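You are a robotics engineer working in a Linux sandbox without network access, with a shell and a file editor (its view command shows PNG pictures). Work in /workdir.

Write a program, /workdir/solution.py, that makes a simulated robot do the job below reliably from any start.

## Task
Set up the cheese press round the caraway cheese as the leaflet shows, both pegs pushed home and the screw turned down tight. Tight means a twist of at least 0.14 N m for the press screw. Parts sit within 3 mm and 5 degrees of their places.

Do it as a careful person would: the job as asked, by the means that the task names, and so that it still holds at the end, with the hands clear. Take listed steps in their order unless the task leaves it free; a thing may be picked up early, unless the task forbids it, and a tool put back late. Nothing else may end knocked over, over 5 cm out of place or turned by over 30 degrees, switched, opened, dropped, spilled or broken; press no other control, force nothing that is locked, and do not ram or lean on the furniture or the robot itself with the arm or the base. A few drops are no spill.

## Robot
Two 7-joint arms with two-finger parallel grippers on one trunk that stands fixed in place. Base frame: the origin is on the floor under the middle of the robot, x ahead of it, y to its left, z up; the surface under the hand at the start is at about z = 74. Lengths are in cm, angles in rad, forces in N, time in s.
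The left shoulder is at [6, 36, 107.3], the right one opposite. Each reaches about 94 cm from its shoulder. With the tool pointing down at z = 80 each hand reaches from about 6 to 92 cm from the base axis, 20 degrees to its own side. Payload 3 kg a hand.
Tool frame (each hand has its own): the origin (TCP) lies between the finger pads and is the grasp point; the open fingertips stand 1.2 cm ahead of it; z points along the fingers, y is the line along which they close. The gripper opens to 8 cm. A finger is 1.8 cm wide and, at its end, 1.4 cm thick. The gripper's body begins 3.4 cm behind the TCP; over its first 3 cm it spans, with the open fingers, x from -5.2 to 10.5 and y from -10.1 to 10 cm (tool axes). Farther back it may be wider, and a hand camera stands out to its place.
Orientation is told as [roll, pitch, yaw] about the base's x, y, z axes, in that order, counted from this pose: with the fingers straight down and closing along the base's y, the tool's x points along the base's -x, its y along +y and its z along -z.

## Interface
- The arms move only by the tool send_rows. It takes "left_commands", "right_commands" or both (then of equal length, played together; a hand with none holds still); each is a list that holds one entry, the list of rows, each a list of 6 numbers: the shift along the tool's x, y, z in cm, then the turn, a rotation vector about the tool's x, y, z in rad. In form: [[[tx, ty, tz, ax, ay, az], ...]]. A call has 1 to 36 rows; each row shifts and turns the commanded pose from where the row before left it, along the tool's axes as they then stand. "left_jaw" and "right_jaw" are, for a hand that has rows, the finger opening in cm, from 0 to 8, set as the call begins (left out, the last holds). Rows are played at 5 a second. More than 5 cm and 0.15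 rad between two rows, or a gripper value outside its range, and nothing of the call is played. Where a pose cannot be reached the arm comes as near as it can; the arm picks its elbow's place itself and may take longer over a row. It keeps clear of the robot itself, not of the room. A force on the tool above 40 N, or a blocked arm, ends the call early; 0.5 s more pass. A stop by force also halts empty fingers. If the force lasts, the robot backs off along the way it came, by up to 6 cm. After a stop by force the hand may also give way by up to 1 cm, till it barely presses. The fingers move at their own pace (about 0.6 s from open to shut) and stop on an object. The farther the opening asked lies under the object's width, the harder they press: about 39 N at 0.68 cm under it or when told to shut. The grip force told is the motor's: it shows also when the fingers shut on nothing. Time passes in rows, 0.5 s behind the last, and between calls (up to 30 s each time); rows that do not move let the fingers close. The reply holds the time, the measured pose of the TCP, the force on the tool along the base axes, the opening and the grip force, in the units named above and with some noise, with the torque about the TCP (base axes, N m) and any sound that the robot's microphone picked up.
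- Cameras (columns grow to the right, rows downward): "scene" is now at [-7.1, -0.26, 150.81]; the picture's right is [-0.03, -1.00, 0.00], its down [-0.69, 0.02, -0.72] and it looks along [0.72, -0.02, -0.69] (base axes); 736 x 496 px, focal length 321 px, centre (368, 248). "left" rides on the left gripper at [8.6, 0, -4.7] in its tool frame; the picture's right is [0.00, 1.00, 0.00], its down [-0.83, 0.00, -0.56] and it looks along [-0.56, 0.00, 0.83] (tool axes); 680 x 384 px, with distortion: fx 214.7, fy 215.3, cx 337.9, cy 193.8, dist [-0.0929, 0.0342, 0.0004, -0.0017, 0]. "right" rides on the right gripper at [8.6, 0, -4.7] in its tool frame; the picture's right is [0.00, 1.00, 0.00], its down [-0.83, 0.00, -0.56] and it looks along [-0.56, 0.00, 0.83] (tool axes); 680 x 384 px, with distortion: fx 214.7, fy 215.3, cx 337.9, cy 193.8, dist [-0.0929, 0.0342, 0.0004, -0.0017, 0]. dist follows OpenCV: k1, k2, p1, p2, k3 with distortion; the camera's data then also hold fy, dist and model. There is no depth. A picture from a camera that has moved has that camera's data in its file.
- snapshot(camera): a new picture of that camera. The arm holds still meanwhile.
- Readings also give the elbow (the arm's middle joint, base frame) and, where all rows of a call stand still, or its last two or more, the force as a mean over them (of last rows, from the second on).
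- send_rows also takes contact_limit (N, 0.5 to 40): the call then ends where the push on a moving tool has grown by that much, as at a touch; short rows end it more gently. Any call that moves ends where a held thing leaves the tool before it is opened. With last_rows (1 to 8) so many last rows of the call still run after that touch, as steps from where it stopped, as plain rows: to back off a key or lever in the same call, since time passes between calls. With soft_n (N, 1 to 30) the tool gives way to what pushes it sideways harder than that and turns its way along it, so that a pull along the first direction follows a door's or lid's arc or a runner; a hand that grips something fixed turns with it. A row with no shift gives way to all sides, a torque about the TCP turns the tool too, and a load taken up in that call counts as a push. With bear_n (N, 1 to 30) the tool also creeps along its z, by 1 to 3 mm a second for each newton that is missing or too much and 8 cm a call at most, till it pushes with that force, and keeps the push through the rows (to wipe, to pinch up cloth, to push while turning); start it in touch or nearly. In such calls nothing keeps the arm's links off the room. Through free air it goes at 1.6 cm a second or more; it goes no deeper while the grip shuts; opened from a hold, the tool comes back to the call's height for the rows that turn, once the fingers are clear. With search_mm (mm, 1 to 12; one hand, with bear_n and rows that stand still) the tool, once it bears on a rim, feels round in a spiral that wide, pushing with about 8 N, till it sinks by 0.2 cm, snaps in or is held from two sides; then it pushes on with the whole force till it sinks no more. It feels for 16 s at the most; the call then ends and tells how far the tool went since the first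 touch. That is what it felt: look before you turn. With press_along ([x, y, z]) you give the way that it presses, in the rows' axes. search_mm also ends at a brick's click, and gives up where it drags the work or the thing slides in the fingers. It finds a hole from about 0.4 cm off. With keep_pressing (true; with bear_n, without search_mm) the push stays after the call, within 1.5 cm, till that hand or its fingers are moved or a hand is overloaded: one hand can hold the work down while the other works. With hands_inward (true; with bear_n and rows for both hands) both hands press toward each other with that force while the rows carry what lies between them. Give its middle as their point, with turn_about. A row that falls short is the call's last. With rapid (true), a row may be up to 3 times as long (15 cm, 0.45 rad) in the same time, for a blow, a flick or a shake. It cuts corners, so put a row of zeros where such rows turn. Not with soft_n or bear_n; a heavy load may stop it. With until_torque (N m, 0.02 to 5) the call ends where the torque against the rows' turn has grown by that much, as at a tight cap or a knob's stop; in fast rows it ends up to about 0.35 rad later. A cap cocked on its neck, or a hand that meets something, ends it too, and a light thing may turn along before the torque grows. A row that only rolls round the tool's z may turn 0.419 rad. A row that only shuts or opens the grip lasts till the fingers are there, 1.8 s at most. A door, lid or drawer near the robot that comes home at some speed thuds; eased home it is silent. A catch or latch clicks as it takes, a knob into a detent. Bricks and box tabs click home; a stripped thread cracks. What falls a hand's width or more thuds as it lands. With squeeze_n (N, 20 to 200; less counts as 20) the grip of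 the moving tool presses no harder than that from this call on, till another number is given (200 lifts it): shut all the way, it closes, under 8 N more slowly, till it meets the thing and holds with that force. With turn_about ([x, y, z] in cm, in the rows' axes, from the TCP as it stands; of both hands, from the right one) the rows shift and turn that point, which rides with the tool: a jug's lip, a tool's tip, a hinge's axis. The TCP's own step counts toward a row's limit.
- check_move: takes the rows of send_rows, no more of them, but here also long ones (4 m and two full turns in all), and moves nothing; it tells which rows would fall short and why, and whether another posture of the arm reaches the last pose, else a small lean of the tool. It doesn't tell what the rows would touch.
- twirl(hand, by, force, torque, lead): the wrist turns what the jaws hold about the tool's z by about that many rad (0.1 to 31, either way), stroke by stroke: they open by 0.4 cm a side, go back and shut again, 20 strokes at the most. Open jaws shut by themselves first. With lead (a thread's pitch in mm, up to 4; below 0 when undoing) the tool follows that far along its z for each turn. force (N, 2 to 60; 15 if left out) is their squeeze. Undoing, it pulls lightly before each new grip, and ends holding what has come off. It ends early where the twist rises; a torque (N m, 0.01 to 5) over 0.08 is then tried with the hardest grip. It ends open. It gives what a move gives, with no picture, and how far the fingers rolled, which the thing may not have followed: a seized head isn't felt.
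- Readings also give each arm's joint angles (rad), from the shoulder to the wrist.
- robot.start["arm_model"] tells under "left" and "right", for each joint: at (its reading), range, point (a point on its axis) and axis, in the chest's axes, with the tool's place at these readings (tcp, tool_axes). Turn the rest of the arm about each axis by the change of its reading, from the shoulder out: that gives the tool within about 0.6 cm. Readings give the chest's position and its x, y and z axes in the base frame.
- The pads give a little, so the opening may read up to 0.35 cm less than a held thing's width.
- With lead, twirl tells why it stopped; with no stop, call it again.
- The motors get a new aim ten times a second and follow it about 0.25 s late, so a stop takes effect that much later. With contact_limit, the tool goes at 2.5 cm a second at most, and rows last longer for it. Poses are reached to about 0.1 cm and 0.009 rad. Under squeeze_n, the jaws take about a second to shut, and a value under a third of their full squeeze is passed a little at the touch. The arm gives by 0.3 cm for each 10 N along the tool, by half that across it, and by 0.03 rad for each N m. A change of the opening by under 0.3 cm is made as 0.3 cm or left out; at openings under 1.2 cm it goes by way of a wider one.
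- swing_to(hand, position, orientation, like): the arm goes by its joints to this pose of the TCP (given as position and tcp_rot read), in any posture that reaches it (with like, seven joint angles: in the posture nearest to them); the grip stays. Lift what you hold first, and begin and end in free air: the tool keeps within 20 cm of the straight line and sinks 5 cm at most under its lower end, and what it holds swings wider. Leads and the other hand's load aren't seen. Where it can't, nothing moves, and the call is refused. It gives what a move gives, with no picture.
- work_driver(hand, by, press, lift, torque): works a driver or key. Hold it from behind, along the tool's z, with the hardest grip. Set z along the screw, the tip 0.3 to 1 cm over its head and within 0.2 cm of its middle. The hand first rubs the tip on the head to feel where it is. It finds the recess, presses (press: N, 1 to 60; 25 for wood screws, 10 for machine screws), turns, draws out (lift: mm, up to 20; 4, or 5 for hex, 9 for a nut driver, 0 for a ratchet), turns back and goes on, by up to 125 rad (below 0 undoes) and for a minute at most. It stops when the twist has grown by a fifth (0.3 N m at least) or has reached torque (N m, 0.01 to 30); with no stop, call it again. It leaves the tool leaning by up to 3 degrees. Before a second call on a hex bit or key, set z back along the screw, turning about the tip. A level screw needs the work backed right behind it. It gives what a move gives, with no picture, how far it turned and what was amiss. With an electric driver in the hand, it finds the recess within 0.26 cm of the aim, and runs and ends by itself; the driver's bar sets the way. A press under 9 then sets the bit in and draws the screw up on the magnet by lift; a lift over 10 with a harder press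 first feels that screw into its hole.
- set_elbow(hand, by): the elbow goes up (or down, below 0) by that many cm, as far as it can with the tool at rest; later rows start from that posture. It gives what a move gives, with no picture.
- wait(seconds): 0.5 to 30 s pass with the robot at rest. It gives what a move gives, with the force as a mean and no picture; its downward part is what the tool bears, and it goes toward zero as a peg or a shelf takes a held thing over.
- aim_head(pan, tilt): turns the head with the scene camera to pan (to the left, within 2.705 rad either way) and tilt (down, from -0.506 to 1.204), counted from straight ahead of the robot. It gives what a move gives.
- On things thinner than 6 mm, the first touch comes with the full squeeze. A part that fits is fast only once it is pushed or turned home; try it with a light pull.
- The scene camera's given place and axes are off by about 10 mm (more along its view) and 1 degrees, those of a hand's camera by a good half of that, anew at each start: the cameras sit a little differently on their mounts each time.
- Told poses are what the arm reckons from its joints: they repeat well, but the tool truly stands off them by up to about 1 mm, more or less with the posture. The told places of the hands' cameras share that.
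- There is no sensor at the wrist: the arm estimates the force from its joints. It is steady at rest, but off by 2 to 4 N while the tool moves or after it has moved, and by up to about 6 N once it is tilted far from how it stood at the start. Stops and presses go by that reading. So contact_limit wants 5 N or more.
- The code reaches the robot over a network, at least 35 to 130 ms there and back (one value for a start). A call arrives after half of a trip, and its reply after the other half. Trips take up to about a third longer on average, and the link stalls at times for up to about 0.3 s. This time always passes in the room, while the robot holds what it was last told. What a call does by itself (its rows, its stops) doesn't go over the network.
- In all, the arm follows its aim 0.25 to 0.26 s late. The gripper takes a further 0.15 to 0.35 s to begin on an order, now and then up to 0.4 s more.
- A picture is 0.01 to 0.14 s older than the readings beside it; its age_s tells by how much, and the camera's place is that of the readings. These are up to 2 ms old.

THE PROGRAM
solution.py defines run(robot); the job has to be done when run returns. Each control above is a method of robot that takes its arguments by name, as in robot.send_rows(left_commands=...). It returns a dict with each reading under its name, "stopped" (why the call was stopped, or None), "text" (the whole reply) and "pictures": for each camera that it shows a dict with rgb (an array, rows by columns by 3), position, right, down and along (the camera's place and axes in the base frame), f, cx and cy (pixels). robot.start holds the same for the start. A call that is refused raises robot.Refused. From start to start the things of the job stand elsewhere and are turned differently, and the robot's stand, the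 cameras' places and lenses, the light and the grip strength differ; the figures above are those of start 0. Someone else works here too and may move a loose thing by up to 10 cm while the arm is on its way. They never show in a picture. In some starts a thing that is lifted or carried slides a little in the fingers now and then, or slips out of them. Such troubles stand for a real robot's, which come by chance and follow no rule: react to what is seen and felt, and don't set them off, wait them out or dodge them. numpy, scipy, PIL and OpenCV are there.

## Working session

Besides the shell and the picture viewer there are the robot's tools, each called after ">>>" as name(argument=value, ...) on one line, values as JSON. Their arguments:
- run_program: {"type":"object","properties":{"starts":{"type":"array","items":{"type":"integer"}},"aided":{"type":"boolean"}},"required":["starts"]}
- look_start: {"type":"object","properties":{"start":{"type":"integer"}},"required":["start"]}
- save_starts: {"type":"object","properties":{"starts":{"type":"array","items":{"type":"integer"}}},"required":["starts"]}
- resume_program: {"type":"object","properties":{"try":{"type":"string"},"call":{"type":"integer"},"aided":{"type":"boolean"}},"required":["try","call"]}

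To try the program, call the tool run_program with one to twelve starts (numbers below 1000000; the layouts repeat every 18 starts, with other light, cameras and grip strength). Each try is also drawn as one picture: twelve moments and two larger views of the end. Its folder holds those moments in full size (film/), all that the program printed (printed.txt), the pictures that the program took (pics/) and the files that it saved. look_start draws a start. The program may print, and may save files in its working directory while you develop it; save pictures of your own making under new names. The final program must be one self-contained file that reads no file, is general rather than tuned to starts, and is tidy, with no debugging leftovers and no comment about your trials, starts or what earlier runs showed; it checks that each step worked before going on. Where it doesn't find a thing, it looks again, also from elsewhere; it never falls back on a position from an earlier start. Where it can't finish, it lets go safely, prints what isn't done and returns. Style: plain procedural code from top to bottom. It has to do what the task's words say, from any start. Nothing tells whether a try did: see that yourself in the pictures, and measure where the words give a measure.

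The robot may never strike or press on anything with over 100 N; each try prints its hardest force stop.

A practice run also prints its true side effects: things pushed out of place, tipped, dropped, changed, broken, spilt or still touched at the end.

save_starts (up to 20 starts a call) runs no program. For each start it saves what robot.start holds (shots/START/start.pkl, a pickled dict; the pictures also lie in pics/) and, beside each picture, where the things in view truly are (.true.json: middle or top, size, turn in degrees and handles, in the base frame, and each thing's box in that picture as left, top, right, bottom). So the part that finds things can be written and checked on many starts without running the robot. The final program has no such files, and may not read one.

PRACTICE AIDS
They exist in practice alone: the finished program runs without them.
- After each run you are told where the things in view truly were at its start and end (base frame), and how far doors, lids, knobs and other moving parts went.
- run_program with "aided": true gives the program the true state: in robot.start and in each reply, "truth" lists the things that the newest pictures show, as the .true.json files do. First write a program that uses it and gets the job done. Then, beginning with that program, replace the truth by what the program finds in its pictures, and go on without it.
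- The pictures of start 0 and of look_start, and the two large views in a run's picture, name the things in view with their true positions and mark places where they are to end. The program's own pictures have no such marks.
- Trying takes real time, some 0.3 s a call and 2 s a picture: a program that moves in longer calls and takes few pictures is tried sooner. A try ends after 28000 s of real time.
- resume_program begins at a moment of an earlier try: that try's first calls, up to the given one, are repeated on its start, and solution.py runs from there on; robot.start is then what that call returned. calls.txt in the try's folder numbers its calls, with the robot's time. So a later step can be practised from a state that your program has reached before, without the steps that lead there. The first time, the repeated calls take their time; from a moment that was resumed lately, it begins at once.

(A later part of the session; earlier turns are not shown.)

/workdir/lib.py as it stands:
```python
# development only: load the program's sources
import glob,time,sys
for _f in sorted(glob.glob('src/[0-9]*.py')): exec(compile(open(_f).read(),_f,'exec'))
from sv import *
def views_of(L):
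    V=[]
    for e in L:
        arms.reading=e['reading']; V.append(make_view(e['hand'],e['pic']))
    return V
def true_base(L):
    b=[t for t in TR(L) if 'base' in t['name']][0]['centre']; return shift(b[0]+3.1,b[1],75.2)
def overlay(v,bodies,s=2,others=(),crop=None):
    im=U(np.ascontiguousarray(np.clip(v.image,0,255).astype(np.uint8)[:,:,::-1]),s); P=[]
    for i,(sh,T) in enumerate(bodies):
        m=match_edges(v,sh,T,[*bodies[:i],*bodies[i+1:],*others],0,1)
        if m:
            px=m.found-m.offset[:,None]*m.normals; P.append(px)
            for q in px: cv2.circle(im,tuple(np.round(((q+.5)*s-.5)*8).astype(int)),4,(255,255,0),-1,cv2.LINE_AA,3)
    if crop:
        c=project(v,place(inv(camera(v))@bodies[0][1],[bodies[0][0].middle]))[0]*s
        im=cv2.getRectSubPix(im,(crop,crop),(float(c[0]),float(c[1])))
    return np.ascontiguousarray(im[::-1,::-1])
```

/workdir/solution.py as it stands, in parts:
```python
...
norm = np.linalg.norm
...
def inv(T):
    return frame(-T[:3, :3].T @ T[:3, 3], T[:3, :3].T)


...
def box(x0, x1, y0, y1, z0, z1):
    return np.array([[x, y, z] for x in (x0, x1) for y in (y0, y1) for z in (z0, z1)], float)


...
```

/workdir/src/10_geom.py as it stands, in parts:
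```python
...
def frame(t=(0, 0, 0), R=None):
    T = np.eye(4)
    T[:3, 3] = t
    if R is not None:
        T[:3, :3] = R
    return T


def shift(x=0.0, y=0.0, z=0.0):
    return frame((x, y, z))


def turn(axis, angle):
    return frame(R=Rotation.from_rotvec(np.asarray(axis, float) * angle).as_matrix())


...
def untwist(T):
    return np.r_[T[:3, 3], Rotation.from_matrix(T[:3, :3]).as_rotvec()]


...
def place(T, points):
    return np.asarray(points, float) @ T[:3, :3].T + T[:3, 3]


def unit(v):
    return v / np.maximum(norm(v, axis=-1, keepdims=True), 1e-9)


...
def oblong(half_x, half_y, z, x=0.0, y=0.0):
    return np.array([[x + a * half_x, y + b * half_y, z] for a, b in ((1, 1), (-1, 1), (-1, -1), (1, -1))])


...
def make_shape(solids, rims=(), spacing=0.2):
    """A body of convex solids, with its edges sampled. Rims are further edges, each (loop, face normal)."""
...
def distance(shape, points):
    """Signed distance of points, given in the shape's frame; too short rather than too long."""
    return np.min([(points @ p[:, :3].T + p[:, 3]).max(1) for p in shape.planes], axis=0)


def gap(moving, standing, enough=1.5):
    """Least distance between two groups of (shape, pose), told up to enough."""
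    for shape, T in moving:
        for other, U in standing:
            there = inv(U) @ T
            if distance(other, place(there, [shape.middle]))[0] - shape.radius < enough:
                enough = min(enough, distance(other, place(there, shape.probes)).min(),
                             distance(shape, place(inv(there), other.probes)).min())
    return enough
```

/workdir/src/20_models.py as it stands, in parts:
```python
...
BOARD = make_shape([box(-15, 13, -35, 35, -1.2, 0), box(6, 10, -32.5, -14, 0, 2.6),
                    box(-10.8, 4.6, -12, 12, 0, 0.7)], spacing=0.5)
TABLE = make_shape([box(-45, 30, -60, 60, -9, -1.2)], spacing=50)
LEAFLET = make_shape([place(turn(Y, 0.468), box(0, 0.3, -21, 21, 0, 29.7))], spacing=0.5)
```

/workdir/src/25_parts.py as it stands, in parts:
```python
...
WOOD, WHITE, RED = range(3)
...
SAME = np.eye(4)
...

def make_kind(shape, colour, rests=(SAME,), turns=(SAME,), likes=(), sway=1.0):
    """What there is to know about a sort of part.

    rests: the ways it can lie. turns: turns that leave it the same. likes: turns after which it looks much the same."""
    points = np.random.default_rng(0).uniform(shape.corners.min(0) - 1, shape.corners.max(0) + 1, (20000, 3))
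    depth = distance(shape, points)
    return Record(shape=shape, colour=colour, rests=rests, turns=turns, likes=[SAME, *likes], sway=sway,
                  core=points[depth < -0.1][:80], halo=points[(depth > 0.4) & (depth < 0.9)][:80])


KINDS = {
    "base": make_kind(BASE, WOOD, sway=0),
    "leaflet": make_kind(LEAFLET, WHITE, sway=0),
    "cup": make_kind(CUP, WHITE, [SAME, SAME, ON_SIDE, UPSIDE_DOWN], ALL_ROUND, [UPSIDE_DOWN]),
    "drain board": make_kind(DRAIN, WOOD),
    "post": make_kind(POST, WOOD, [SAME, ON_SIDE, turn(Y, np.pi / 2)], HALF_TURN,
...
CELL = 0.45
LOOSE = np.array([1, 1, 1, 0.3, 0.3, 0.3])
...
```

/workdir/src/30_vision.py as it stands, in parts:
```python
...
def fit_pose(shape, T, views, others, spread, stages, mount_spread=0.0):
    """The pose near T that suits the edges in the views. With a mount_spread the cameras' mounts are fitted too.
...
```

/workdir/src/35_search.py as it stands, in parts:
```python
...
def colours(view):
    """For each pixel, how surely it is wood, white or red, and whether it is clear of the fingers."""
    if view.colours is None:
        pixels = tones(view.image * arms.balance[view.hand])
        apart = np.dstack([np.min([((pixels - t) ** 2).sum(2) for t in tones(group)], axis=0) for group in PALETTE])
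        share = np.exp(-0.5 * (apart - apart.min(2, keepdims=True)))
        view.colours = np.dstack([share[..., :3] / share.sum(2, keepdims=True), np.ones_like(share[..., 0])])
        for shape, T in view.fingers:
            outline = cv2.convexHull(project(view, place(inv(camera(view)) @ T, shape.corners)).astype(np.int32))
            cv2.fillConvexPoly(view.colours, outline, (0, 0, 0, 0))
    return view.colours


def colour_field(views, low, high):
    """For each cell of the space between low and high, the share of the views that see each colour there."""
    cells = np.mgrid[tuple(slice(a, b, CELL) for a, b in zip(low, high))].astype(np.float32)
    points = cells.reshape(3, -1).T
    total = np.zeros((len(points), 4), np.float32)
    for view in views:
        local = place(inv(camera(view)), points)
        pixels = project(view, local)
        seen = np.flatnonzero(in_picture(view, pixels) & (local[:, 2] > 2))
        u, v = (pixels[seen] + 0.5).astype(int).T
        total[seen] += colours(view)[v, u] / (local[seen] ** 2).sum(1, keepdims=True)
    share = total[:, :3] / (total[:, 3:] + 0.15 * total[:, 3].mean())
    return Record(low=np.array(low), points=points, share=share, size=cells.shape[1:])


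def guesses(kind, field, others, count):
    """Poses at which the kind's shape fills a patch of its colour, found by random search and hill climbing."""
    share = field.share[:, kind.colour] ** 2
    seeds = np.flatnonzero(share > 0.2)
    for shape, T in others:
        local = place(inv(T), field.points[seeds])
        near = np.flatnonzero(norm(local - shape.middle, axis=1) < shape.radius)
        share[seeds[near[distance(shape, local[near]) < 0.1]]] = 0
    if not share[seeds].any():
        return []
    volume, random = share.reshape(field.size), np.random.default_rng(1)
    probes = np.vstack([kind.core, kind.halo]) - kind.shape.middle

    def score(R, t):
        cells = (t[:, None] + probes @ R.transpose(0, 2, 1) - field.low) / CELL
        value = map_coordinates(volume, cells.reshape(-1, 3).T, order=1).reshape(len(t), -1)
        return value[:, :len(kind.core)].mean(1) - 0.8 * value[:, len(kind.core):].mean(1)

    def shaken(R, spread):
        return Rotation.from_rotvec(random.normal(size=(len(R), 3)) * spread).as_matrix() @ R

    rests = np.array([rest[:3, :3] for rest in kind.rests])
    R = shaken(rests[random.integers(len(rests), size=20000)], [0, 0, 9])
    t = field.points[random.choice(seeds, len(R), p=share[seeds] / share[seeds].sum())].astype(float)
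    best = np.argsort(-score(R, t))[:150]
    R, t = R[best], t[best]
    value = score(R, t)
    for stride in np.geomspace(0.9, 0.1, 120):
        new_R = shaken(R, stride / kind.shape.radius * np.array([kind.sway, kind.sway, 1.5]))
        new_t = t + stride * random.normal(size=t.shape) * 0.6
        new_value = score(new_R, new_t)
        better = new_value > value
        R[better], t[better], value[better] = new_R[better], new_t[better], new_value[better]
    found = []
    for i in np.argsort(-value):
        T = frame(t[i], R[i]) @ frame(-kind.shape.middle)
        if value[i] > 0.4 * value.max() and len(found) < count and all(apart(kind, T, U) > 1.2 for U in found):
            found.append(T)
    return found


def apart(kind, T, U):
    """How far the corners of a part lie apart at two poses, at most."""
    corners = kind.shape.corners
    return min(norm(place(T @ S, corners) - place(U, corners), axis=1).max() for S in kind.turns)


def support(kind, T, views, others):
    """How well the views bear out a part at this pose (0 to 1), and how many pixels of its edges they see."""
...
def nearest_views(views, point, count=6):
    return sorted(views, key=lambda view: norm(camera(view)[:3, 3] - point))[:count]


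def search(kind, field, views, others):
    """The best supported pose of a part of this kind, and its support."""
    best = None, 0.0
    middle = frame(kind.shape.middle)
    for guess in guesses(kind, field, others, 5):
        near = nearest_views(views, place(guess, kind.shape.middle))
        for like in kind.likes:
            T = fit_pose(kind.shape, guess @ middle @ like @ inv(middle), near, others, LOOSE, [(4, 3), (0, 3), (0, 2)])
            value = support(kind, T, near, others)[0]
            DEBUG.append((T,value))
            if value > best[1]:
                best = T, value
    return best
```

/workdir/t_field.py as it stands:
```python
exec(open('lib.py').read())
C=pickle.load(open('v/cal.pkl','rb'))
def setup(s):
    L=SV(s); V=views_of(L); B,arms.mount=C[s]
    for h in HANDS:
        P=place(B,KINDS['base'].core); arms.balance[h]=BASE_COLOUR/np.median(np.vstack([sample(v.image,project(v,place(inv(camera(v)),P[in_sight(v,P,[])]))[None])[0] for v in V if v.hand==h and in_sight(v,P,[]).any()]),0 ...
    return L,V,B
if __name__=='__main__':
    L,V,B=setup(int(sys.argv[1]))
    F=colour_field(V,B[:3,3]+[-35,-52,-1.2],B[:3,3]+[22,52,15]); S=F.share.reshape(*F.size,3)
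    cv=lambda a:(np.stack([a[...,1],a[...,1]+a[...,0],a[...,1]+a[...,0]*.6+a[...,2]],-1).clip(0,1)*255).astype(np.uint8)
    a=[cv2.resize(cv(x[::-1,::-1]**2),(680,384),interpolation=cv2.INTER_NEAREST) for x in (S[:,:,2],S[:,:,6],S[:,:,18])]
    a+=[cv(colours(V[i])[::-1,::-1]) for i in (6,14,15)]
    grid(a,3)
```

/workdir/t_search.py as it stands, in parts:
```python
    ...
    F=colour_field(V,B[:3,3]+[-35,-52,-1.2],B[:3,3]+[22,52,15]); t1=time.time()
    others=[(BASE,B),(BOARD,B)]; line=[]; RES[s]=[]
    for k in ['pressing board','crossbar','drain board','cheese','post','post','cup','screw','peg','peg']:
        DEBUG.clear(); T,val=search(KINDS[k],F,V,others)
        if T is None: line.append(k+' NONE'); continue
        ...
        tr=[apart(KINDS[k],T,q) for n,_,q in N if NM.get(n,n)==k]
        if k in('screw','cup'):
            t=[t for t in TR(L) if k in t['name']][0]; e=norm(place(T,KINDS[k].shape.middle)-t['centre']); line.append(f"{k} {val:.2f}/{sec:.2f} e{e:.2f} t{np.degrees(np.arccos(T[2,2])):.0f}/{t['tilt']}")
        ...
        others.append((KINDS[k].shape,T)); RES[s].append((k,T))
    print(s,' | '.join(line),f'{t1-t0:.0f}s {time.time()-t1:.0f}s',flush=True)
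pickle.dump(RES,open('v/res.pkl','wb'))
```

View /workdir/v/a.png

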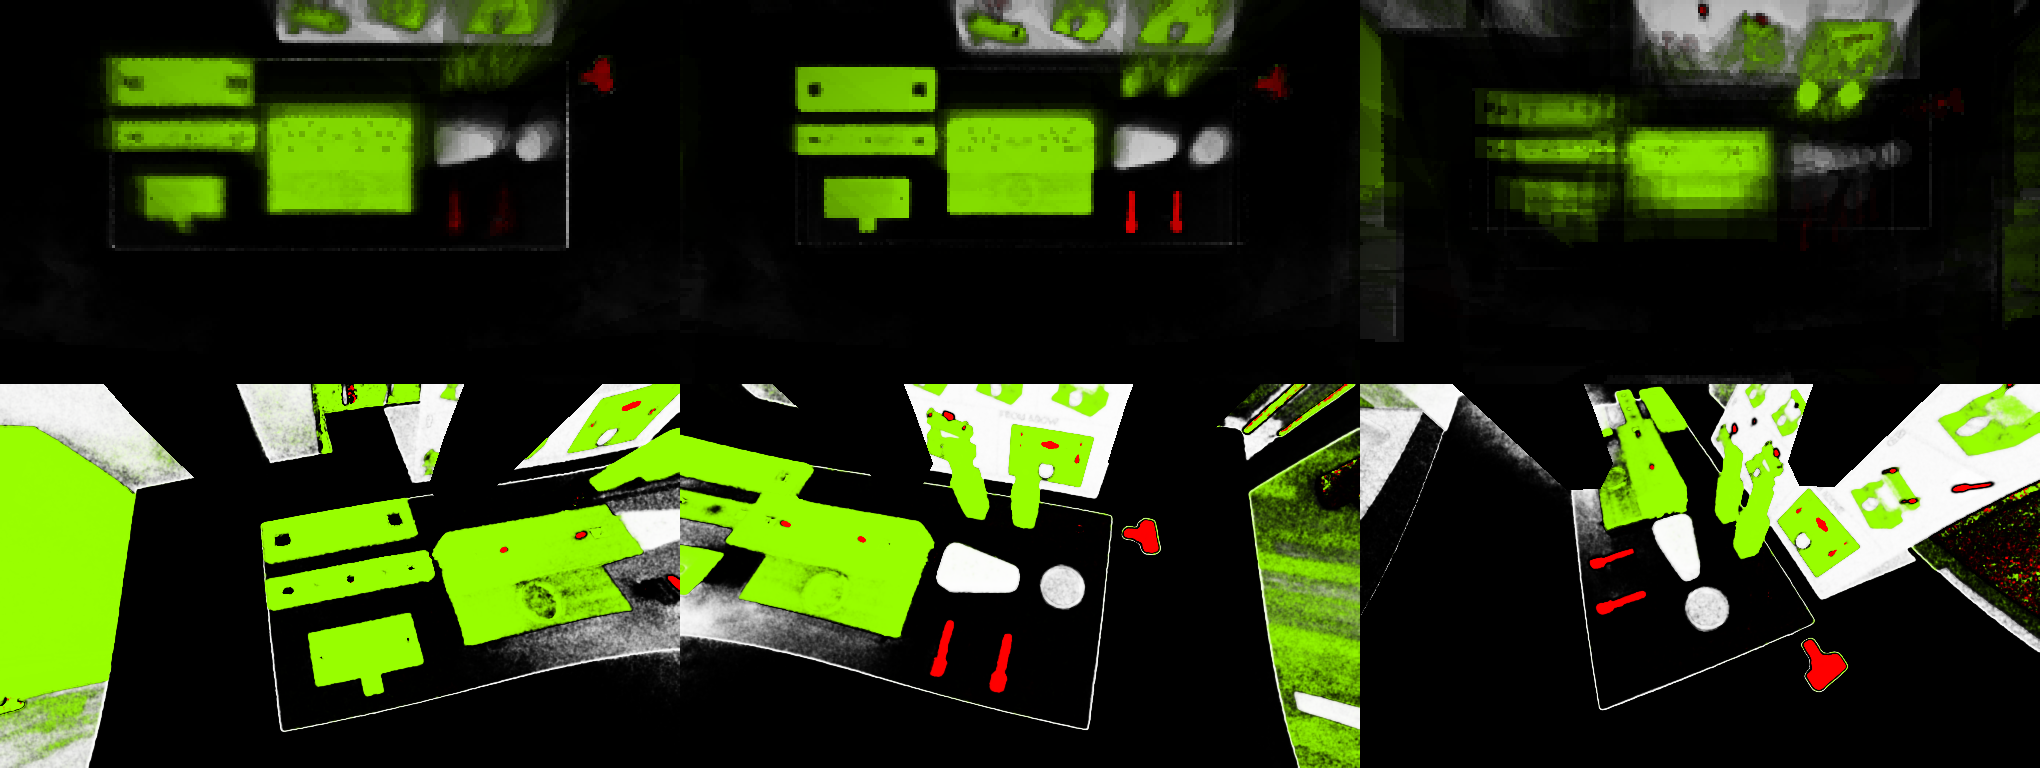

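```bash
cd /workdir && python - <<'E'
s=open('src/25_parts.py').read()
a=s.index('    points = np.random'); b=s.index('KINDS = {')
s=s[:a]+'''    patch = patch or shape
    points = np.random.default_rng(0).uniform(patch.corners.min(0) - 1, patch.corners.max(0) + 1, (20000, 3))
    depth = distance(patch, points)
    halo = points[(depth > 0.4) & (depth < 0.9)][:160]
    outward = unit(np.array([distance(patch, halo + 0.01 * e) - distance(patch, halo) for e in (X, Y, Z)]).T)
    return Record(shape=shape, colour=colour, rests=rests, turns=turns, likes=[SAME, *likes], sway=sway,
                  core=points[depth < -0.1][:80], halo=halo, outward=outward, middle=patch.middle)


'''+s[b:]
s=s.replace("sway=1.0):","sway=1.0, patch=None):").replace("make_kind(LEAFLET, WHITE, sway=0)","make_kind(LEAFLET, WHITE, sway=0, patch=make_shape([box(0.2, 1.4, -21, 21, 0, 0.8)]))")
open('src/25_parts.py','w').write(s)
s=open('src/20_models.py').read()
s=s.replace("make_shape([place(turn(Y, 0.468), box(0, 0.3, -21, 21, 0, 29.7))], spacing=0.5)","make_shape([np.vstack([oblong(10, 21, 0, 10), oblong(3.3, 21, 26.5, 16.7)])], spacing=0.5)")
open('src/20_models.py','w').write(s)
s=open('src/35_search.py').read()
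s=s.replace("colours(view)[v, u] / (local[seen] ** 2).sum(1, keepdims=True)","colours(view)[v, u] * (30 / norm(local[seen], axis=1, keepdims=True)) ** 4")
s=s.replace("(total[:, 3:] + 0.15 * total[:, 3].mean())","(total[:, 3:] + 0.03)")
a=s.index('    share = field.share[:, kind.colour]'); b=s.index('    def shaken')
s=s[:a]+'''    share = field.share[:, kind.colour] ** 2
    unclaimed, seeds = share.copy(), np.flatnonzero(share > 0.1)
    for shape, T in others:
        local = place(inv(T), field.points[seeds])
        near = np.flatnonzero(norm(local - shape.middle, axis=1) < shape.radius + 0.3)
        unclaimed[seeds[near[distance(shape, local[near]) < (0.3 if shape is not BOARD else -9)]]] = 0
    chance = unclaimed[seeds] ** 2
    if not chance.any():
        return []
    random = np.random.default_rng(1)

    def read(values, probes, R, t):
        cells = (t[:, None] + (probes - kind.middle) @ R.transpose(0, 2, 1) - field.low) / CELL
        return map_coordinates(values.reshape(field.size), cells.reshape(-1, 3).T, order=1).reshape(len(t), -1)

    def score(R, t):
        sideways = (1 - (R[:, 2] @ kind.outward.T) ** 2) ** 2
        return read(unclaimed, kind.core, R, t).mean(1) - 0.6 * np.average(read(share, kind.halo, R, t), 1, sideways)

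'''+s[b:]
s=s.replace("p=share[seeds] / share[seeds].sum()","p=chance / chance.sum()").replace("frame(-kind.shape.middle)","frame(-kind.middle)").replace("size=20000","size=10000")
open('src/35_search.py','w').write(s)
s=open('t_search.py').read()
s=s.replace("for k in ['pressing","for k in ['leaflet','pressing").replace("        if k in('screw','cup'):","        if k=='leaflet': line.append(f'leaf {val:.2f} '+str(untwist(inv(B)@T).round(1)[[0,1,2,5]]))\n        elif k in('screw','cup'):")
open('t_search.py','w').write(s)
E
python t_search.py 0 1 & python t_search.py 2 3; wait
```

```text
0 leaf 0.52 [ 20.2 -13.6   7.6   0. ] | press 0.80/0.47 e0.11 | cross 0.90/0.69 e0.08 | drain 0.85/0.75 e0.12 | chees 0.60/0.48 e1.10 | post 0.43/0.38 e0.71 | post 0.69/0.57 e54.01 | cup 0.30/0.28 e41.45 t153/0 | screw 0.69/0.47 e0.23 t102/103 | peg 0.81/0.46 e0.13 | peg 0.77/0.42 e0.23 7s 13s
2 leaf 0.30 [19.8 -8.7  7.2 -0. ] | press 0.67/0.58 e0.21 | cross 0.84/0.79 e0.40 | drain 0.82/0.73 e0.18 | chees 0.89/0.63 e0.17 | post 0.64/0.51 e0.10 | post 0.17/0.15 e72.24 | cup 0.60/0.59 e2.10 t23/20 | screw 0.62/0.39 e0.13 t1/1 | peg 0.80/0.45 e0.20 | peg 0.76/0.54 e0.18 6s 14s
1 leaf 0.30 [ 22.9 -12.5   7.5   3.1] | press 0.82/0.59 e0.10 | cross 0.92/0.70 e0.07 | drain 0.87/0.78 e0.07 | chees 0.88/0.63 e0.13 | post 0.15/0.14 e63.79 | post 0.24/0.24 e70.49 | cup 0.37/0.36 e46.40 t154/24 | screw NONE | peg 0.79/0.41 e0.14 | peg 0.71/0.41 e0.13 6s 13s
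3 leaf 0.58 [20.6 -6.5  7.1  0. ] | press 0.67/0.47 e0.17 | cross 0.83/0.61 e0.18 | drain 0.83/0.74 e0.27 | chees 0.84/0.46 e0.22 | post 0.80/0.75 e51.47 | post 0.26/0.26 e49.92 | cup 0.32/0.30 e27.11 t36/0 | screw 0.63/0.40 e0.17 t136/137 | peg 0.77/0.41 e0.24 | peg 0.76/0.44 e0.18 6s 14s
```

```bash
cd /workdir && python - <<'E'
s=open('src/35_search.py').read()
a=s.index('    share = field.share[:, kind.colour]'); b=s.index('    def read(')
s=s[:a]+'''    share = field.share[:, kind.colour] ** 2
    unclaimed, seeds = share.copy(), np.flatnonzero(share > 0.1)
    unclaimed[seeds[within(field.points[seeds], [body for body in others if body[0] is not BOARD], 0.3)]] = 0
    chance = unclaimed[seeds] ** 2 * within(field.points[seeds] - 1.8 * Z, [*others, (TABLE, frame(field.foot))], 0)
    if not chance.any():
        return []
    random = np.random.default_rng(1)

'''+s[b:]
s=s.replace('''    t = field.points[random.choice(seeds, len(R), p=chance / chance.sum())].astype(float)
''','''    core = (kind.core - kind.middle) @ R.transpose(0, 2, 1)
    low_points = core[np.arange(len(R)), (core[..., 2] + 1.5 * random.normal(size=core.shape[:2])).argmin(1)]
    t = field.points[random.choice(seeds, len(R), p=chance / chance.sum())] - low_points
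''')
s=s.replace("[*others, (TABLE, frame(field.foot))]","others")
s=s.replace("near, others, LOOSE,","near, others, kind.spread,")
open('src/35_search.py','w').write(s)
s=open('src/10_geom.py').read()
s=s.replace('''def gap(moving''','''def within(points, bodies, margin):
    """Which points lie inside one of the bodies, each a (shape, pose) grown by margin."""
    inside = np.zeros(len(points), bool)
    for shape, T in bodies:
        local = place(inv(T), points)
        near = np.flatnonzero(norm(local - shape.middle, axis=1) < shape.radius + margin)
        inside[near] |= distance(shape, local[near]) < margin
    return inside


def gap(moving''')
open('src/10_geom.py','w').write(s)
s=open('src/25_parts.py').read()
s=s.replace("sway=sway,\n","sway=sway,\n                  spread=np.array([1, 1, 1, 0.3 * sway + 0.0005, 0.3 * sway + 0.0005, 0.3]),\n")
open('src/25_parts.py','w').write(s)
s=open('t_search.py').read()
s=s.replace("others=[(BASE,B),(BOARD,B)]","others=[(BASE,B),(BOARD,B),(TABLE,B)]; F0=colour_field(V,B[:3,3]+[-35,-52,-1.2],B[:3,3]+[30,52,0])").replace("search(KINDS[k],F,V,others)","search(KINDS[k],F0 if k=='leaflet' else F,V,others)")
s=s.replace("pickle.dump(RES,open('v/res.pkl','wb'))","").replace("    print(s,' | '","    pickle.dump(RES[s],open(f'v/res{s}.pkl','wb'))\n    print(s,' | '")
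open('t_search.py','w').write(s)
E
export OMP_NUM_THREADS=1 OPENBLAS_NUM_THREADS=1; python t_search.py 0 1 4 & python t_search.py 2 3 5; wait
```

```text
0 leaf 0.53 [ 16.1 -11.4  -1.   -0. ] | press 0.80/0.59 e0.11 | cross 0.90/0.37 e0.08 | drain 0.86/0.75 e0.12 | chees 0.86/0.60 e0.15 | post 0.65/0.50 e0.10 | post 0.59/0.44 e13.98 | cup 0.77/0.64 e0.15 t4/0 | screw 0.69/0.61 e0.24 t102/103 | peg 0.81/0.47 e0.13 | peg 0.77/0.43 e0.14 4s 13s
2 leaf 0.43 [ 15.5 -10.3  -0.5  -0. ] | press 0.67/0.60 e0.20 | cross 0.85/0.50 e0.32 | drain 0.82/0.73 e0.18 | chees 0.89/0.63 e0.17 | post 0.64/0.49 e0.14 | post 0.56/0.44 e0.34 | cup 0.72/0.67 e0.20 t16/20 | screw 0.70/0.37 e0.12 t1/1 | peg 0.80/0.42 e0.21 | peg 0.76/0.44 e0.17 4s 13s
3 leaf 0.55 [15.9 -6.2 -1.1 -0. ] | press 0.66/0.56 e0.18 | cross 0.83/0.61 e0.18 | drain 0.83/0.74 e0.27 | chees 0.84/0.64 e0.22 | post 0.67/0.48 e0.11 | post 0.58/0.42 e0.12 | cup 0.23/0.22 e27.19 t159/0 | screw 0.63/0.51 e0.15 t137/137 | peg 0.77/0.38 e0.19 | peg 0.76/0.44 e0.15 4s 13s
1 leaf 0.52 [ 17.3 -12.1  -1.    0. ] | press 0.83/0.59 e0.08 | cross 0.92/0.70 e0.05 | drain 0.87/0.78 e0.07 | chees 0.88/0.70 e0.13 | post 0.60/0.49 e0.06 | post 0.57/0.45 e0.07 | cup 0.67/0.50 e0.05 t20/24 | screw 0.59/0.27 e0.17 t5/0 | peg 0.79/0.41 e0.17 | peg 0.71/0.42 e0.14 4s 13s
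5 leaf 0.22 [26.9 -9.9 -0.2  0.1] | press 0.74/0.53 e0.12 | cross 0.91/0.58 e0.10 | drain 0.83/0.74 e0.10 | chees 0.94/0.71 e0.11 | post 0.69/0.52 e0.10 | post 0.40/0.37 e0.77 | cup 0.37/0.32 e42.92 t93/0 | screw 0.73/0.58 e0.22 t177/180 | peg 0.82/0.51 e0.12 | peg 0.82/0.47 e0.18 4s 13s
4 leaf 0.46 [ 16.7 -10.   -0.9   0. ] | press 0.75/0.49 e0.20 | cross 0.87/0.60 e0.15 | drain 0.86/0.77 e0.08 | chees 0.80/0.59 e0.20 | post 0.41/0.37 e0.89 | post 0.61/0.37 e0.16 | cup 0.73/0.66 e0.17 t4/0 | screw 0.71/0.68 e0.12 t98/103 | peg 0.78/0.43 e0.32 | peg 0.76/0.41 e0.24 4s 13s
```

```bash
cd /workdir && python t_field.py 3 && cp v/a.png v/b.png && python t_field.py 5 && python -c "
import cv2,numpy as np
cv2.imwrite('v/a.png',cv2.resize(np.vstack([cv2.imread('v/b.png'),cv2.imread('v/a.png')]),None,fx=.75,fy=.75,interpolation=cv2.INTER_AREA))"
```

```text
(no output)
```

View /workdir/v/a.png

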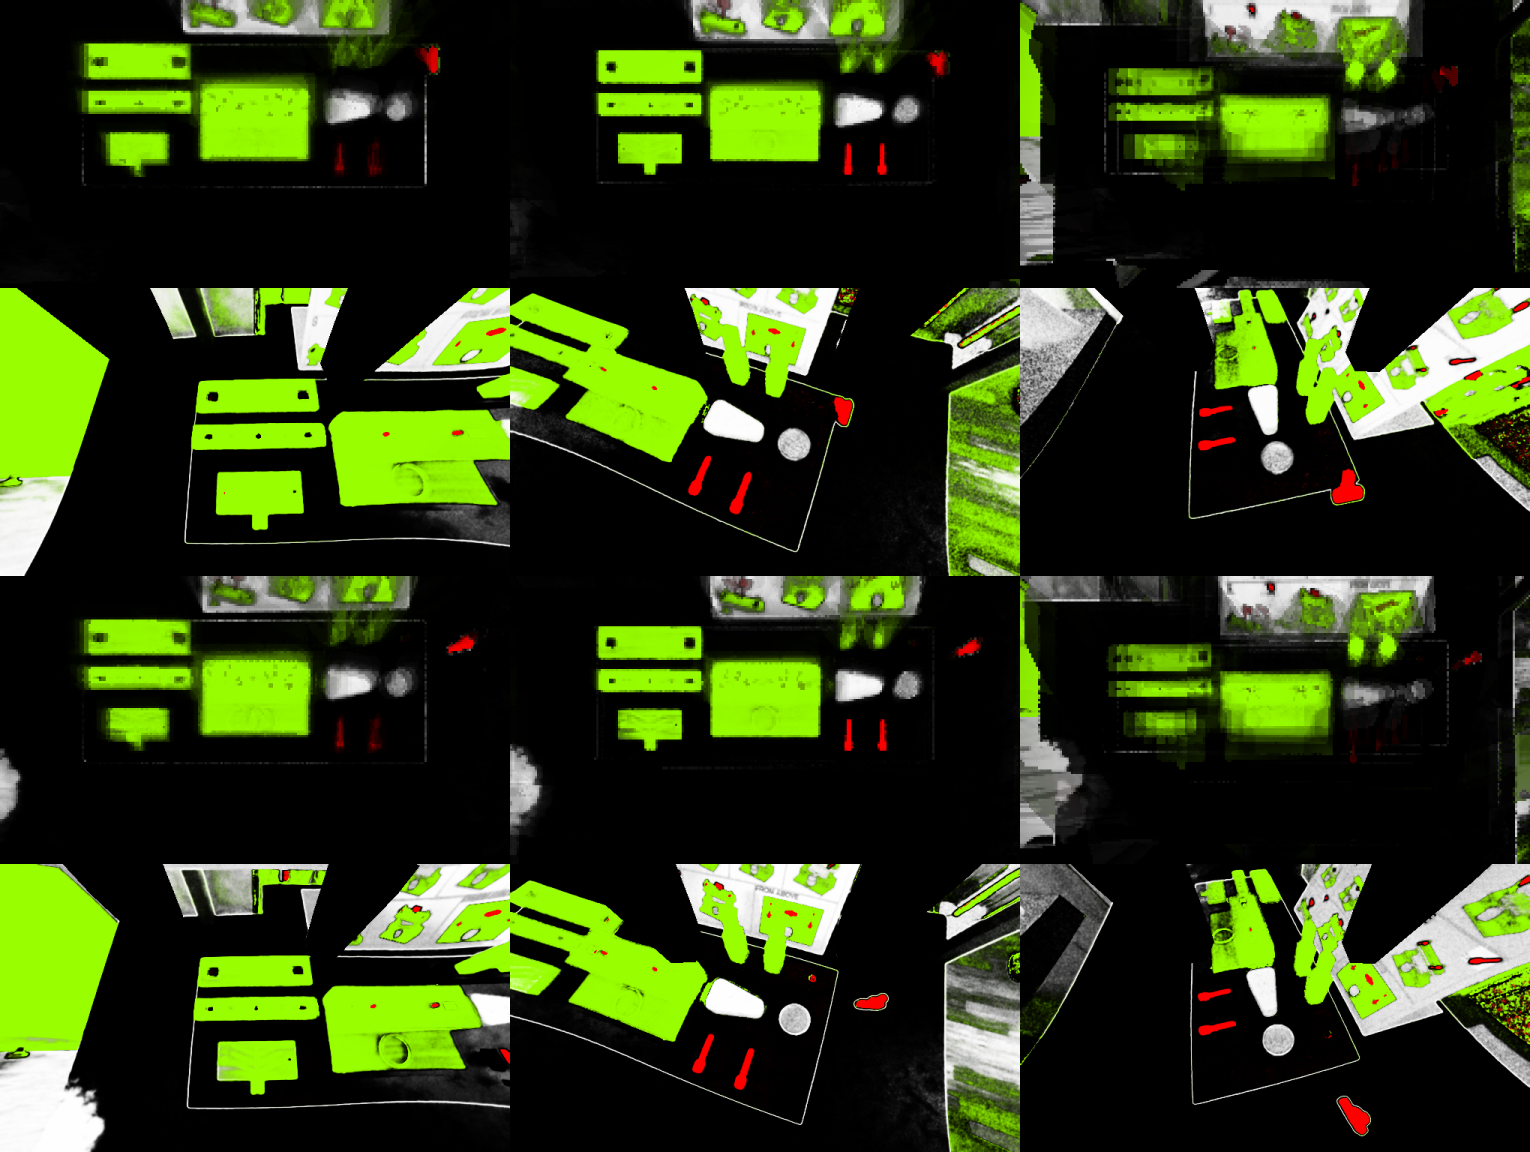

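```bash
cd /workdir && python - <<'E'
s=open('src/35_search.py').read()
s=s.replace("np.exp(-0.5 * (apart - apart.min(2, keepdims=True)))","np.exp(apart.min(2, keepdims=True) - apart)")
s=s.replace('''    def read(values, probes, R, t):''','''    def read(values, probes, R, t, beyond):''')
s=s.replace("cells.reshape(-1, 3).T, order=1).reshape(len(t), -1)","cells.reshape(-1, 3).T, order=1,\n                               mode=beyond).reshape(len(t), -1)")
s=s.replace("return read(unclaimed, kind.core, R, t).mean(1) - 0.6 * np.average(read(share, kind.halo, R, t), 1, sideways)",
"return (read(unclaimed, kind.core, R, t, \"constant\").mean(1)\n                - 0.7 * np.average(read(share, kind.halo, R, t, \"nearest\"), 1, sideways))")
s=s.replace("    best = np.argsort(-score(R, t))[:150]\n","""    order = np.argsort(-score(R, t))
    best = order[np.sort(np.unique(np.round(t[order] / 1.5), axis=0, return_index=True)[1])][:150]
""")
s=s.replace("""all(apart(kind, T, U) > 1.2 for U in found):""","""all(apart(kind, T, U) > 1.2 for U in found) and sum(norm(place(U, kind.middle) - t[i]) < 4 for U in found) < 3:""")
s=s.replace("guesses(kind, field, others, 5)","guesses(kind, field, others, 7)").replace("[(4, 3), (0, 3), (0, 2)]","[(8, 3), (3, 3), (0, 2)]")
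open('src/35_search.py','w').write(s)
E
export OMP_NUM_THREADS=1 OPENBLAS_NUM_THREADS=1; python t_search.py 0 1 2 3 4 5 6 7 8 > /tmp/a & python t_search.py 9 10 11 12 13 14 15 16 17 > /tmp/b; wait; cat /tmp/a /tmp/b | sed 's/ | /|/g'
```

```text
0 leaf 0.56 [ 16.1 -11.4  -1.   -0. ]|press 0.81/0.39 e0.12|cross 0.90/0.69 e0.07|drain 0.86/0.75 e0.12|chees 0.88/0.61 e0.15|post 0.56/0.39 e0.34|post 0.59/0.41 e0.26|cup 0.83/0.55 e0.15 t4/0|screw 0.69/0.57 e0.24 t102/103|peg 0.81/0.47 e0.10|peg 0.77/0.51 e0.14 5s 17s
1 leaf 0.59 [ 17.3 -12.1  -1.    0. ]|press 0.83/0.42 e0.09|cross 0.93/0.55 e0.05|drain 0.88/0.78 e0.07|chees 0.91/0.43 e0.13|post 0.57/0.44 e0.07|post 0.61/0.47 e0.07|cup 0.55/0.52 e0.70 t145/24|screw 0.59/0.26 e0.18 t5/0|peg 0.79/0.41 e0.17|peg 0.71/0.42 e0.14 4s 15s
2 leaf 0.56 [15.8 -8.6 -0.9 -0. ]|press 0.67/0.58 e0.25|cross 0.85/0.47 e0.32|drain 0.82/0.73 e0.18|chees 0.92/0.63 e0.17|post 0.64/0.51 e0.11|post 0.65/0.50 e0.11|cup 0.80/0.68 e0.27 t17/20|screw 0.69/0.33 e0.13 t1/1|peg 0.80/0.42 e0.20|peg 0.76/0.45 e0.11 4s 16s
3 leaf 0.60 [15.9 -6.2 -1.1 -0. ]|press 0.67/0.62 e0.18|cross 0.84/0.59 e0.19|drain 0.83/0.74 e0.27|chees 0.87/0.60 e0.22|post 0.64/0.48 e0.13|post 0.42/0.42 e13.73|cup 0.70/0.64 e0.16 t4/0|screw 0.63/0.42 e0.17 t136/137|peg 0.77/0.39 e0.19|peg 0.76/0.44 e0.19 4s 16s
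4 leaf 0.47 [ 17.  -10.3  -1.2   0. ]|press 0.76/0.53 e0.19|cross 0.87/0.54 e0.15|drain 0.86/0.77 e0.08|chees 0.82/0.61 e0.20|post 0.50/0.42 e14.23|post 0.39/0.38 e0.72|cup 0.80/0.58 e0.17 t4/0|screw 0.69/0.68 e0.14 t100/103|peg 0.78/0.42 e0.35|peg 0.76/0.70 e0.30 4s 15s
5 leaf 0.39 [15.5 -4.3 -0.9  0. ]|press 0.74/0.52 e0.13|cross 0.92/0.64 e0.10|drain 0.85/0.76 e0.10|chees 0.95/0.73 e0.11|post 0.69/0.53 e0.14|post 0.34/0.32 e1.87|cup 0.77/0.54 e0.22 t4/0|screw 0.73/0.57 e0.23 t177/180|peg 0.82/0.47 e0.14|peg 0.82/0.50 e0.21 4s 15s
6 leaf 0.60 [16.2 -5.4 -1.1  0. ]|press 0.63/0.60 e1.17|cross 0.89/0.44 e0.09|drain 0.84/0.75 e0.13|chees 0.91/0.64 e0.12|post 0.67/0.55 e0.17|post 0.63/0.58 e0.11|cup 0.66/0.66 e0.16 t8/0|screw 0.59/0.35 e0.22 t105/103|peg 0.82/0.66 e0.12|peg 0.79/0.48 e0.18 4s 16s
7 leaf 0.66 [16.8 -8.4 -0.9 -0. ]|press 0.74/0.53 e0.14|cross 0.87/0.49 e0.11|drain 0.83/0.76 e0.07|chees 0.90/0.61 e0.18|post 0.53/0.47 e14.06|post 0.63/0.50 e0.17|cup 0.72/0.53 e0.07 t6/0|screw 0.69/0.48 e0.23 t104/105|peg 0.78/0.41 e0.10|peg 0.75/0.34 e0.58 3s 14s
8 leaf 0.61 [15.  -9.1 -1.   0. ]|press 0.78/0.55 e0.18|cross 0.88/0.67 e0.14|drain 0.85/0.76 e0.10|chees 0.83/0.60 e0.18|post 0.56/0.46 e0.18|post 0.47/0.30 e43.28|cup 0.79/0.65 e0.35 t1/0|screw 0.56/0.28 e0.25 t5/0|peg 0.74/0.42 e0.12|peg 0.72/0.61 e0.11 4s 15s
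9 leaf 0.48 [ 15.8 -11.3  -0.7   0. ]|press 0.78/0.60 e0.14|cross 0.85/0.64 e0.12|drain 0.86/0.75 e0.06|chees 0.87/0.60 e0.16|post 0.51/0.45 e0.45|post 0.65/0.63 e0.15|cup 0.79/0.78 e0.13 t4/0|screw 0.68/0.39 e0.29 t5/2|peg 0.80/0.41 e0.14|peg 0.77/0.44 e0.15 4s 17s
10 leaf 0.33 [ 15.1 -11.3  -0.6  -0. ]|press 0.79/0.52 e0.15|cross 0.91/0.69 e0.09|drain 0.90/0.79 e0.07|chees 0.91/0.73 e0.13|post 0.60/0.37 e0.08|post 0.45/0.39 e0.63|cup 0.72/0.55 e0.25 t2/0|screw 0.68/0.63 e0.19 t102/103|peg 0.76/0.45 e0.19|peg 0.76/0.45 e0.17 4s 15s
11 leaf 0.72 [17.  -8.3 -0.9  0. ]|press 0.73/0.53 e0.28|cross 0.82/0.61 e0.12|drain 0.81/0.72 e0.08|chees 0.82/0.57 e0.38|post 0.68/0.56 e0.16|post 0.40/0.36 e2.33|cup 0.76/0.75 e0.16 t2/0|screw 0.49/0.41 e0.18 t102/103|peg 0.78/0.45 e0.19|peg 0.77/0.42 e0.26 4s 15s
12 leaf 0.46 [ 15.7 -13.   -1.   -0. ]|press 0.76/0.40 e0.14|cross 0.91/0.67 e0.06|drain 0.88/0.77 e0.09|chees 0.90/0.70 e0.08|post 0.42/0.42 e2.49|post 0.35/0.32 e1.10|cup 0.81/0.52 e0.14 t5/0|screw 0.49/0.27 e0.30 t11/0|peg 0.81/0.48 e0.22|peg 0.80/0.44 e0.10 4s 16s
13 leaf 0.53 [ 16.2 -15.5  -1.   -0.1]|press 0.74/0.56 e0.12|cross 0.91/0.66 e0.11|drain 0.90/0.79 e0.08|chees 0.88/0.62 e0.13|post 0.64/0.53 e0.17|post 0.45/0.44 e0.84|cup 0.77/0.45 e0.07 t1/0|screw 0.80/0.73 e0.17 t88/90|peg 0.78/0.45 e0.18|peg 0.78/0.46 e0.13 4s 15s
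14 leaf 0.32 [ 16.6 -23.7  -1.1   0. ]|press 0.77/0.56 e0.23|cross 0.89/0.58 e0.15|drain 0.90/0.55 e0.13|chees 0.89/0.33 e0.07|post 0.63/0.51 e0.24|post 0.43/0.43 e0.76|cup 0.83/0.70 e0.04 t1/0|screw 0.66/0.59 e0.03 t103/103|peg 0.84/0.49 e0.11|peg 0.83/0.50 e0.15 4s 16s
15 leaf 0.39 [ 16.5 -17.6  -0.9   0. ]|press 0.72/0.38 e0.16|cross 0.84/0.59 e0.16|drain 0.84/0.73 e0.10|chees 0.90/0.23 e0.06|post 0.64/0.46 e0.15|post 0.58/0.38 e0.24|cup 0.78/0.50 e0.13 t4/0|screw 0.65/0.37 e0.08 t98/103|peg 0.79/0.73 e0.22|peg 0.80/0.44 e0.22 4s 16s
16 leaf 0.64 [16.4 -0.5 -1.  -0.1]|press 0.78/0.59 e0.06|cross 0.89/0.54 e0.08|drain 0.87/0.77 e0.08|chees 0.92/0.64 e0.13|post 0.72/0.51 e0.08|post 0.74/0.60 e0.10|cup 0.78/0.72 e0.13 t4/0|screw 0.66/0.32 e0.07 t118/116|peg 0.84/0.50 e0.12|peg 0.80/0.49 e0.17 3s 14s
17 leaf 0.37 [15.3 -5.9 -0.3 -0. ]|press 0.71/0.49 e0.17|cross 0.88/0.63 e0.14|drain 0.85/0.76 e0.12|chees 0.87/0.71 e0.20|post 0.61/0.47 e0.19|post 0.34/0.33 e1.15|cup 0.84/0.61 e0.18 t1/0|screw 0.60/0.35 e0.24 t4/0|peg 0.79/0.42 e0.18|peg 0.74/0.46 e0.16 4s 15s
```

```bash
cd /workdir && python - <<'E'
s=open('src/35_search.py').read()
a=s.index('def search(')
s=s[:a]+'''def search(kind, field, views, others):
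    """The best supported pose of a part of this kind, and its support."""

    def tried(T):
        near = nearest_views(views, place(T, kind.middle))
        T = fit_pose(kind.shape, T, near, others, kind.spread, [(6, 3), (2, 3), (0, 2)])
        DEBUG.append((T,support(kind, T, near, others)[0]))
        return support(kind, T, near, others)[0], T

    found = sorted(map(tried, guesses(kind, field, others, 7)), key=lambda pair: -pair[0])[:2]
    middle = frame(kind.shape.middle)
    for _, T in found[:]:
        found += [tried(shift(z=lift) @ T @ middle @ like @ inv(middle))
                  for like in kind.likes for lift in (-1.4, -0.7, 0, 0.7)]
    return max(found, key=lambda pair: pair[0], default=(0.0, None))[::-1]
'''
open('src/35_search.py','w').write(s)
E
export OMP_NUM_THREADS=1 OPENBLAS_NUM_THREADS=1; python t_search.py 0 1 2 3 4 5 6 7 8 > /tmp/a & python t_search.py 9 10 11 12 13 14 15 16 17 > /tmp/b; wait; cat /tmp/a /tmp/b | sed 's/ | /|/g' | cut -d'|' -f2,6-
```

```text
press 0.81/0.69 e0.11|post 0.65/0.48 e0.10|post 0.41/0.41 e0.78|cup 0.83/0.62 e0.16 t3/0|screw 0.69/0.59 e0.23 t102/103|peg 0.81/0.48 e0.12|peg 0.77/0.54 e0.17 4s 23s
press 0.83/0.73 e0.08|post 0.61/0.51 e0.07|post 0.57/0.53 e0.08|cup 0.57/0.56 e0.50 t138/24|screw 0.61/0.34 e0.07 t2/0|peg 0.79/0.42 e0.17|peg 0.71/0.43 e0.14 4s 25s
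press 0.67/0.34 e0.20|post 0.65/0.57 e0.11|post 0.65/0.59 e0.11|cup 0.79/0.79 e0.10 t22/20|screw 0.70/0.40 e0.13 t1/1|peg 0.78/0.44 e0.20|peg 0.76/0.46 e0.14 4s 24s
press 0.68/0.62 e0.17|post 0.67/0.64 e0.12|post 0.60/0.53 e0.07|cup 0.71/0.55 e0.09 t1/0|screw 0.63/0.48 e0.16 t137/137|peg 0.77/0.47 e0.18|peg 0.76/0.45 e0.20 3s 22s
press 0.77/0.56 e0.17|post 0.64/0.55 e0.19|post 0.62/0.57 e0.21|cup 0.80/0.74 e0.17 t3/0|screw 0.71/0.68 e0.13 t100/103|peg 0.78/0.59 e0.32|peg 0.76/0.71 e0.25 4s 23s
press 0.73/0.66 e0.12|post 0.70/0.64 e0.15|post 0.47/0.42 e0.72|cup 0.82/0.50 e0.11 t1/0|screw 0.72/0.57 e0.22 t177/180|peg 0.82/0.64 e0.13|peg 0.82/0.52 e0.20 4s 23s
press 0.82/0.71 e0.15|post 0.67/0.63 e0.17|post 0.63/0.58 e0.11|cup 0.87/0.63 e0.10 t1/0|screw 0.58/0.51 e0.23 t105/103|peg 0.82/0.47 e0.14|peg 0.79/0.48 e0.17 4s 25s
press 0.74/0.57 e0.14|post 0.63/0.48 e0.15|post 0.60/0.57 e0.14|cup 0.76/0.66 e0.13 t1/0|screw 0.69/0.28 e0.23 t104/105|peg 0.78/0.42 e0.16|peg 0.76/0.44 e0.29 4s 24s
press 0.78/0.71 e0.18|post 0.56/0.52 e0.28|post 0.53/0.39 e0.30|cup 0.79/0.78 e0.35 t1/0|screw 0.57/0.50 e0.21 t4/0|peg 0.74/0.43 e0.12|peg 0.72/0.60 e0.11 4s 22s
press 0.79/0.69 e0.14|post 0.66/0.62 e0.20|post 0.40/0.38 e0.90|cup 0.80/0.78 e0.14 t4/0|screw 0.68/0.41 e0.29 t5/2|peg 0.80/0.44 e0.16|peg 0.77/0.45 e0.15 4s 23s
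press 0.80/0.70 e0.15|post 0.65/0.59 e0.11|post 0.60/0.51 e0.09|cup 0.72/0.58 e0.27 t3/0|screw 0.68/0.63 e0.24 t101/103|peg 0.77/0.48 e0.22|peg 0.76/0.70 e0.15 4s 25s
press 0.76/0.60 e0.07|post 0.68/0.65 e0.17|post 0.62/0.59 e0.13|cup 0.78/0.75 e0.12 t2/0|screw 0.49/0.35 e0.18 t102/103|peg 0.78/0.46 e0.21|peg 0.77/0.41 e0.26 4s 24s
press 0.76/0.65 e0.14|post 0.63/0.61 e0.08|post 0.62/0.59 e0.09|cup 0.84/0.58 e0.12 t1/0|screw 0.57/0.28 e0.19 t3/0|peg 0.81/0.47 e0.21|peg 0.79/0.56 e0.10 3s 22s
press 0.75/0.66 e0.12|post 0.68/0.60 e0.14|post 0.68/0.62 e0.10|cup 0.79/0.63 e0.05 t2/0|screw 0.80/0.73 e0.17 t88/90|peg 0.78/0.62 e0.19|peg 0.77/0.45 e0.14 4s 24s
press 0.77/0.72 e0.13|post 0.68/0.63 e0.12|post 0.68/0.57 e0.10|cup 0.85/0.82 e0.07 t2/0|screw 0.67/0.29 e0.03 t102/103|peg 0.84/0.50 e0.15|peg 0.83/0.62 e0.15 4s 23s
press 0.72/0.62 e0.15|post 0.65/0.63 e0.15|post 0.44/0.44 e0.59|cup 0.78/0.57 e0.14 t4/0|screw 0.68/0.66 e0.12 t100/103|peg 0.79/0.46 e0.18|peg 0.80/0.74 e0.23 4s 24s
press 0.78/0.68 e0.06|post 0.74/0.67 e0.10|post 0.72/0.63 e0.08|cup 0.78/0.64 e0.13 t4/0|screw 0.68/0.50 e0.14 t120/116|peg 0.84/0.49 e0.14|peg 0.80/0.62 e0.16 4s 25s
press 0.71/0.64 e0.17|post 0.68/0.63 e0.12|post 0.58/0.52 e0.10|cup 0.83/0.66 e0.17 t1/0|screw 0.59/0.33 e0.25 t3/0|peg 0.79/0.63 e0.25|peg 0.74/0.48 e0.12 4s 21s
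```

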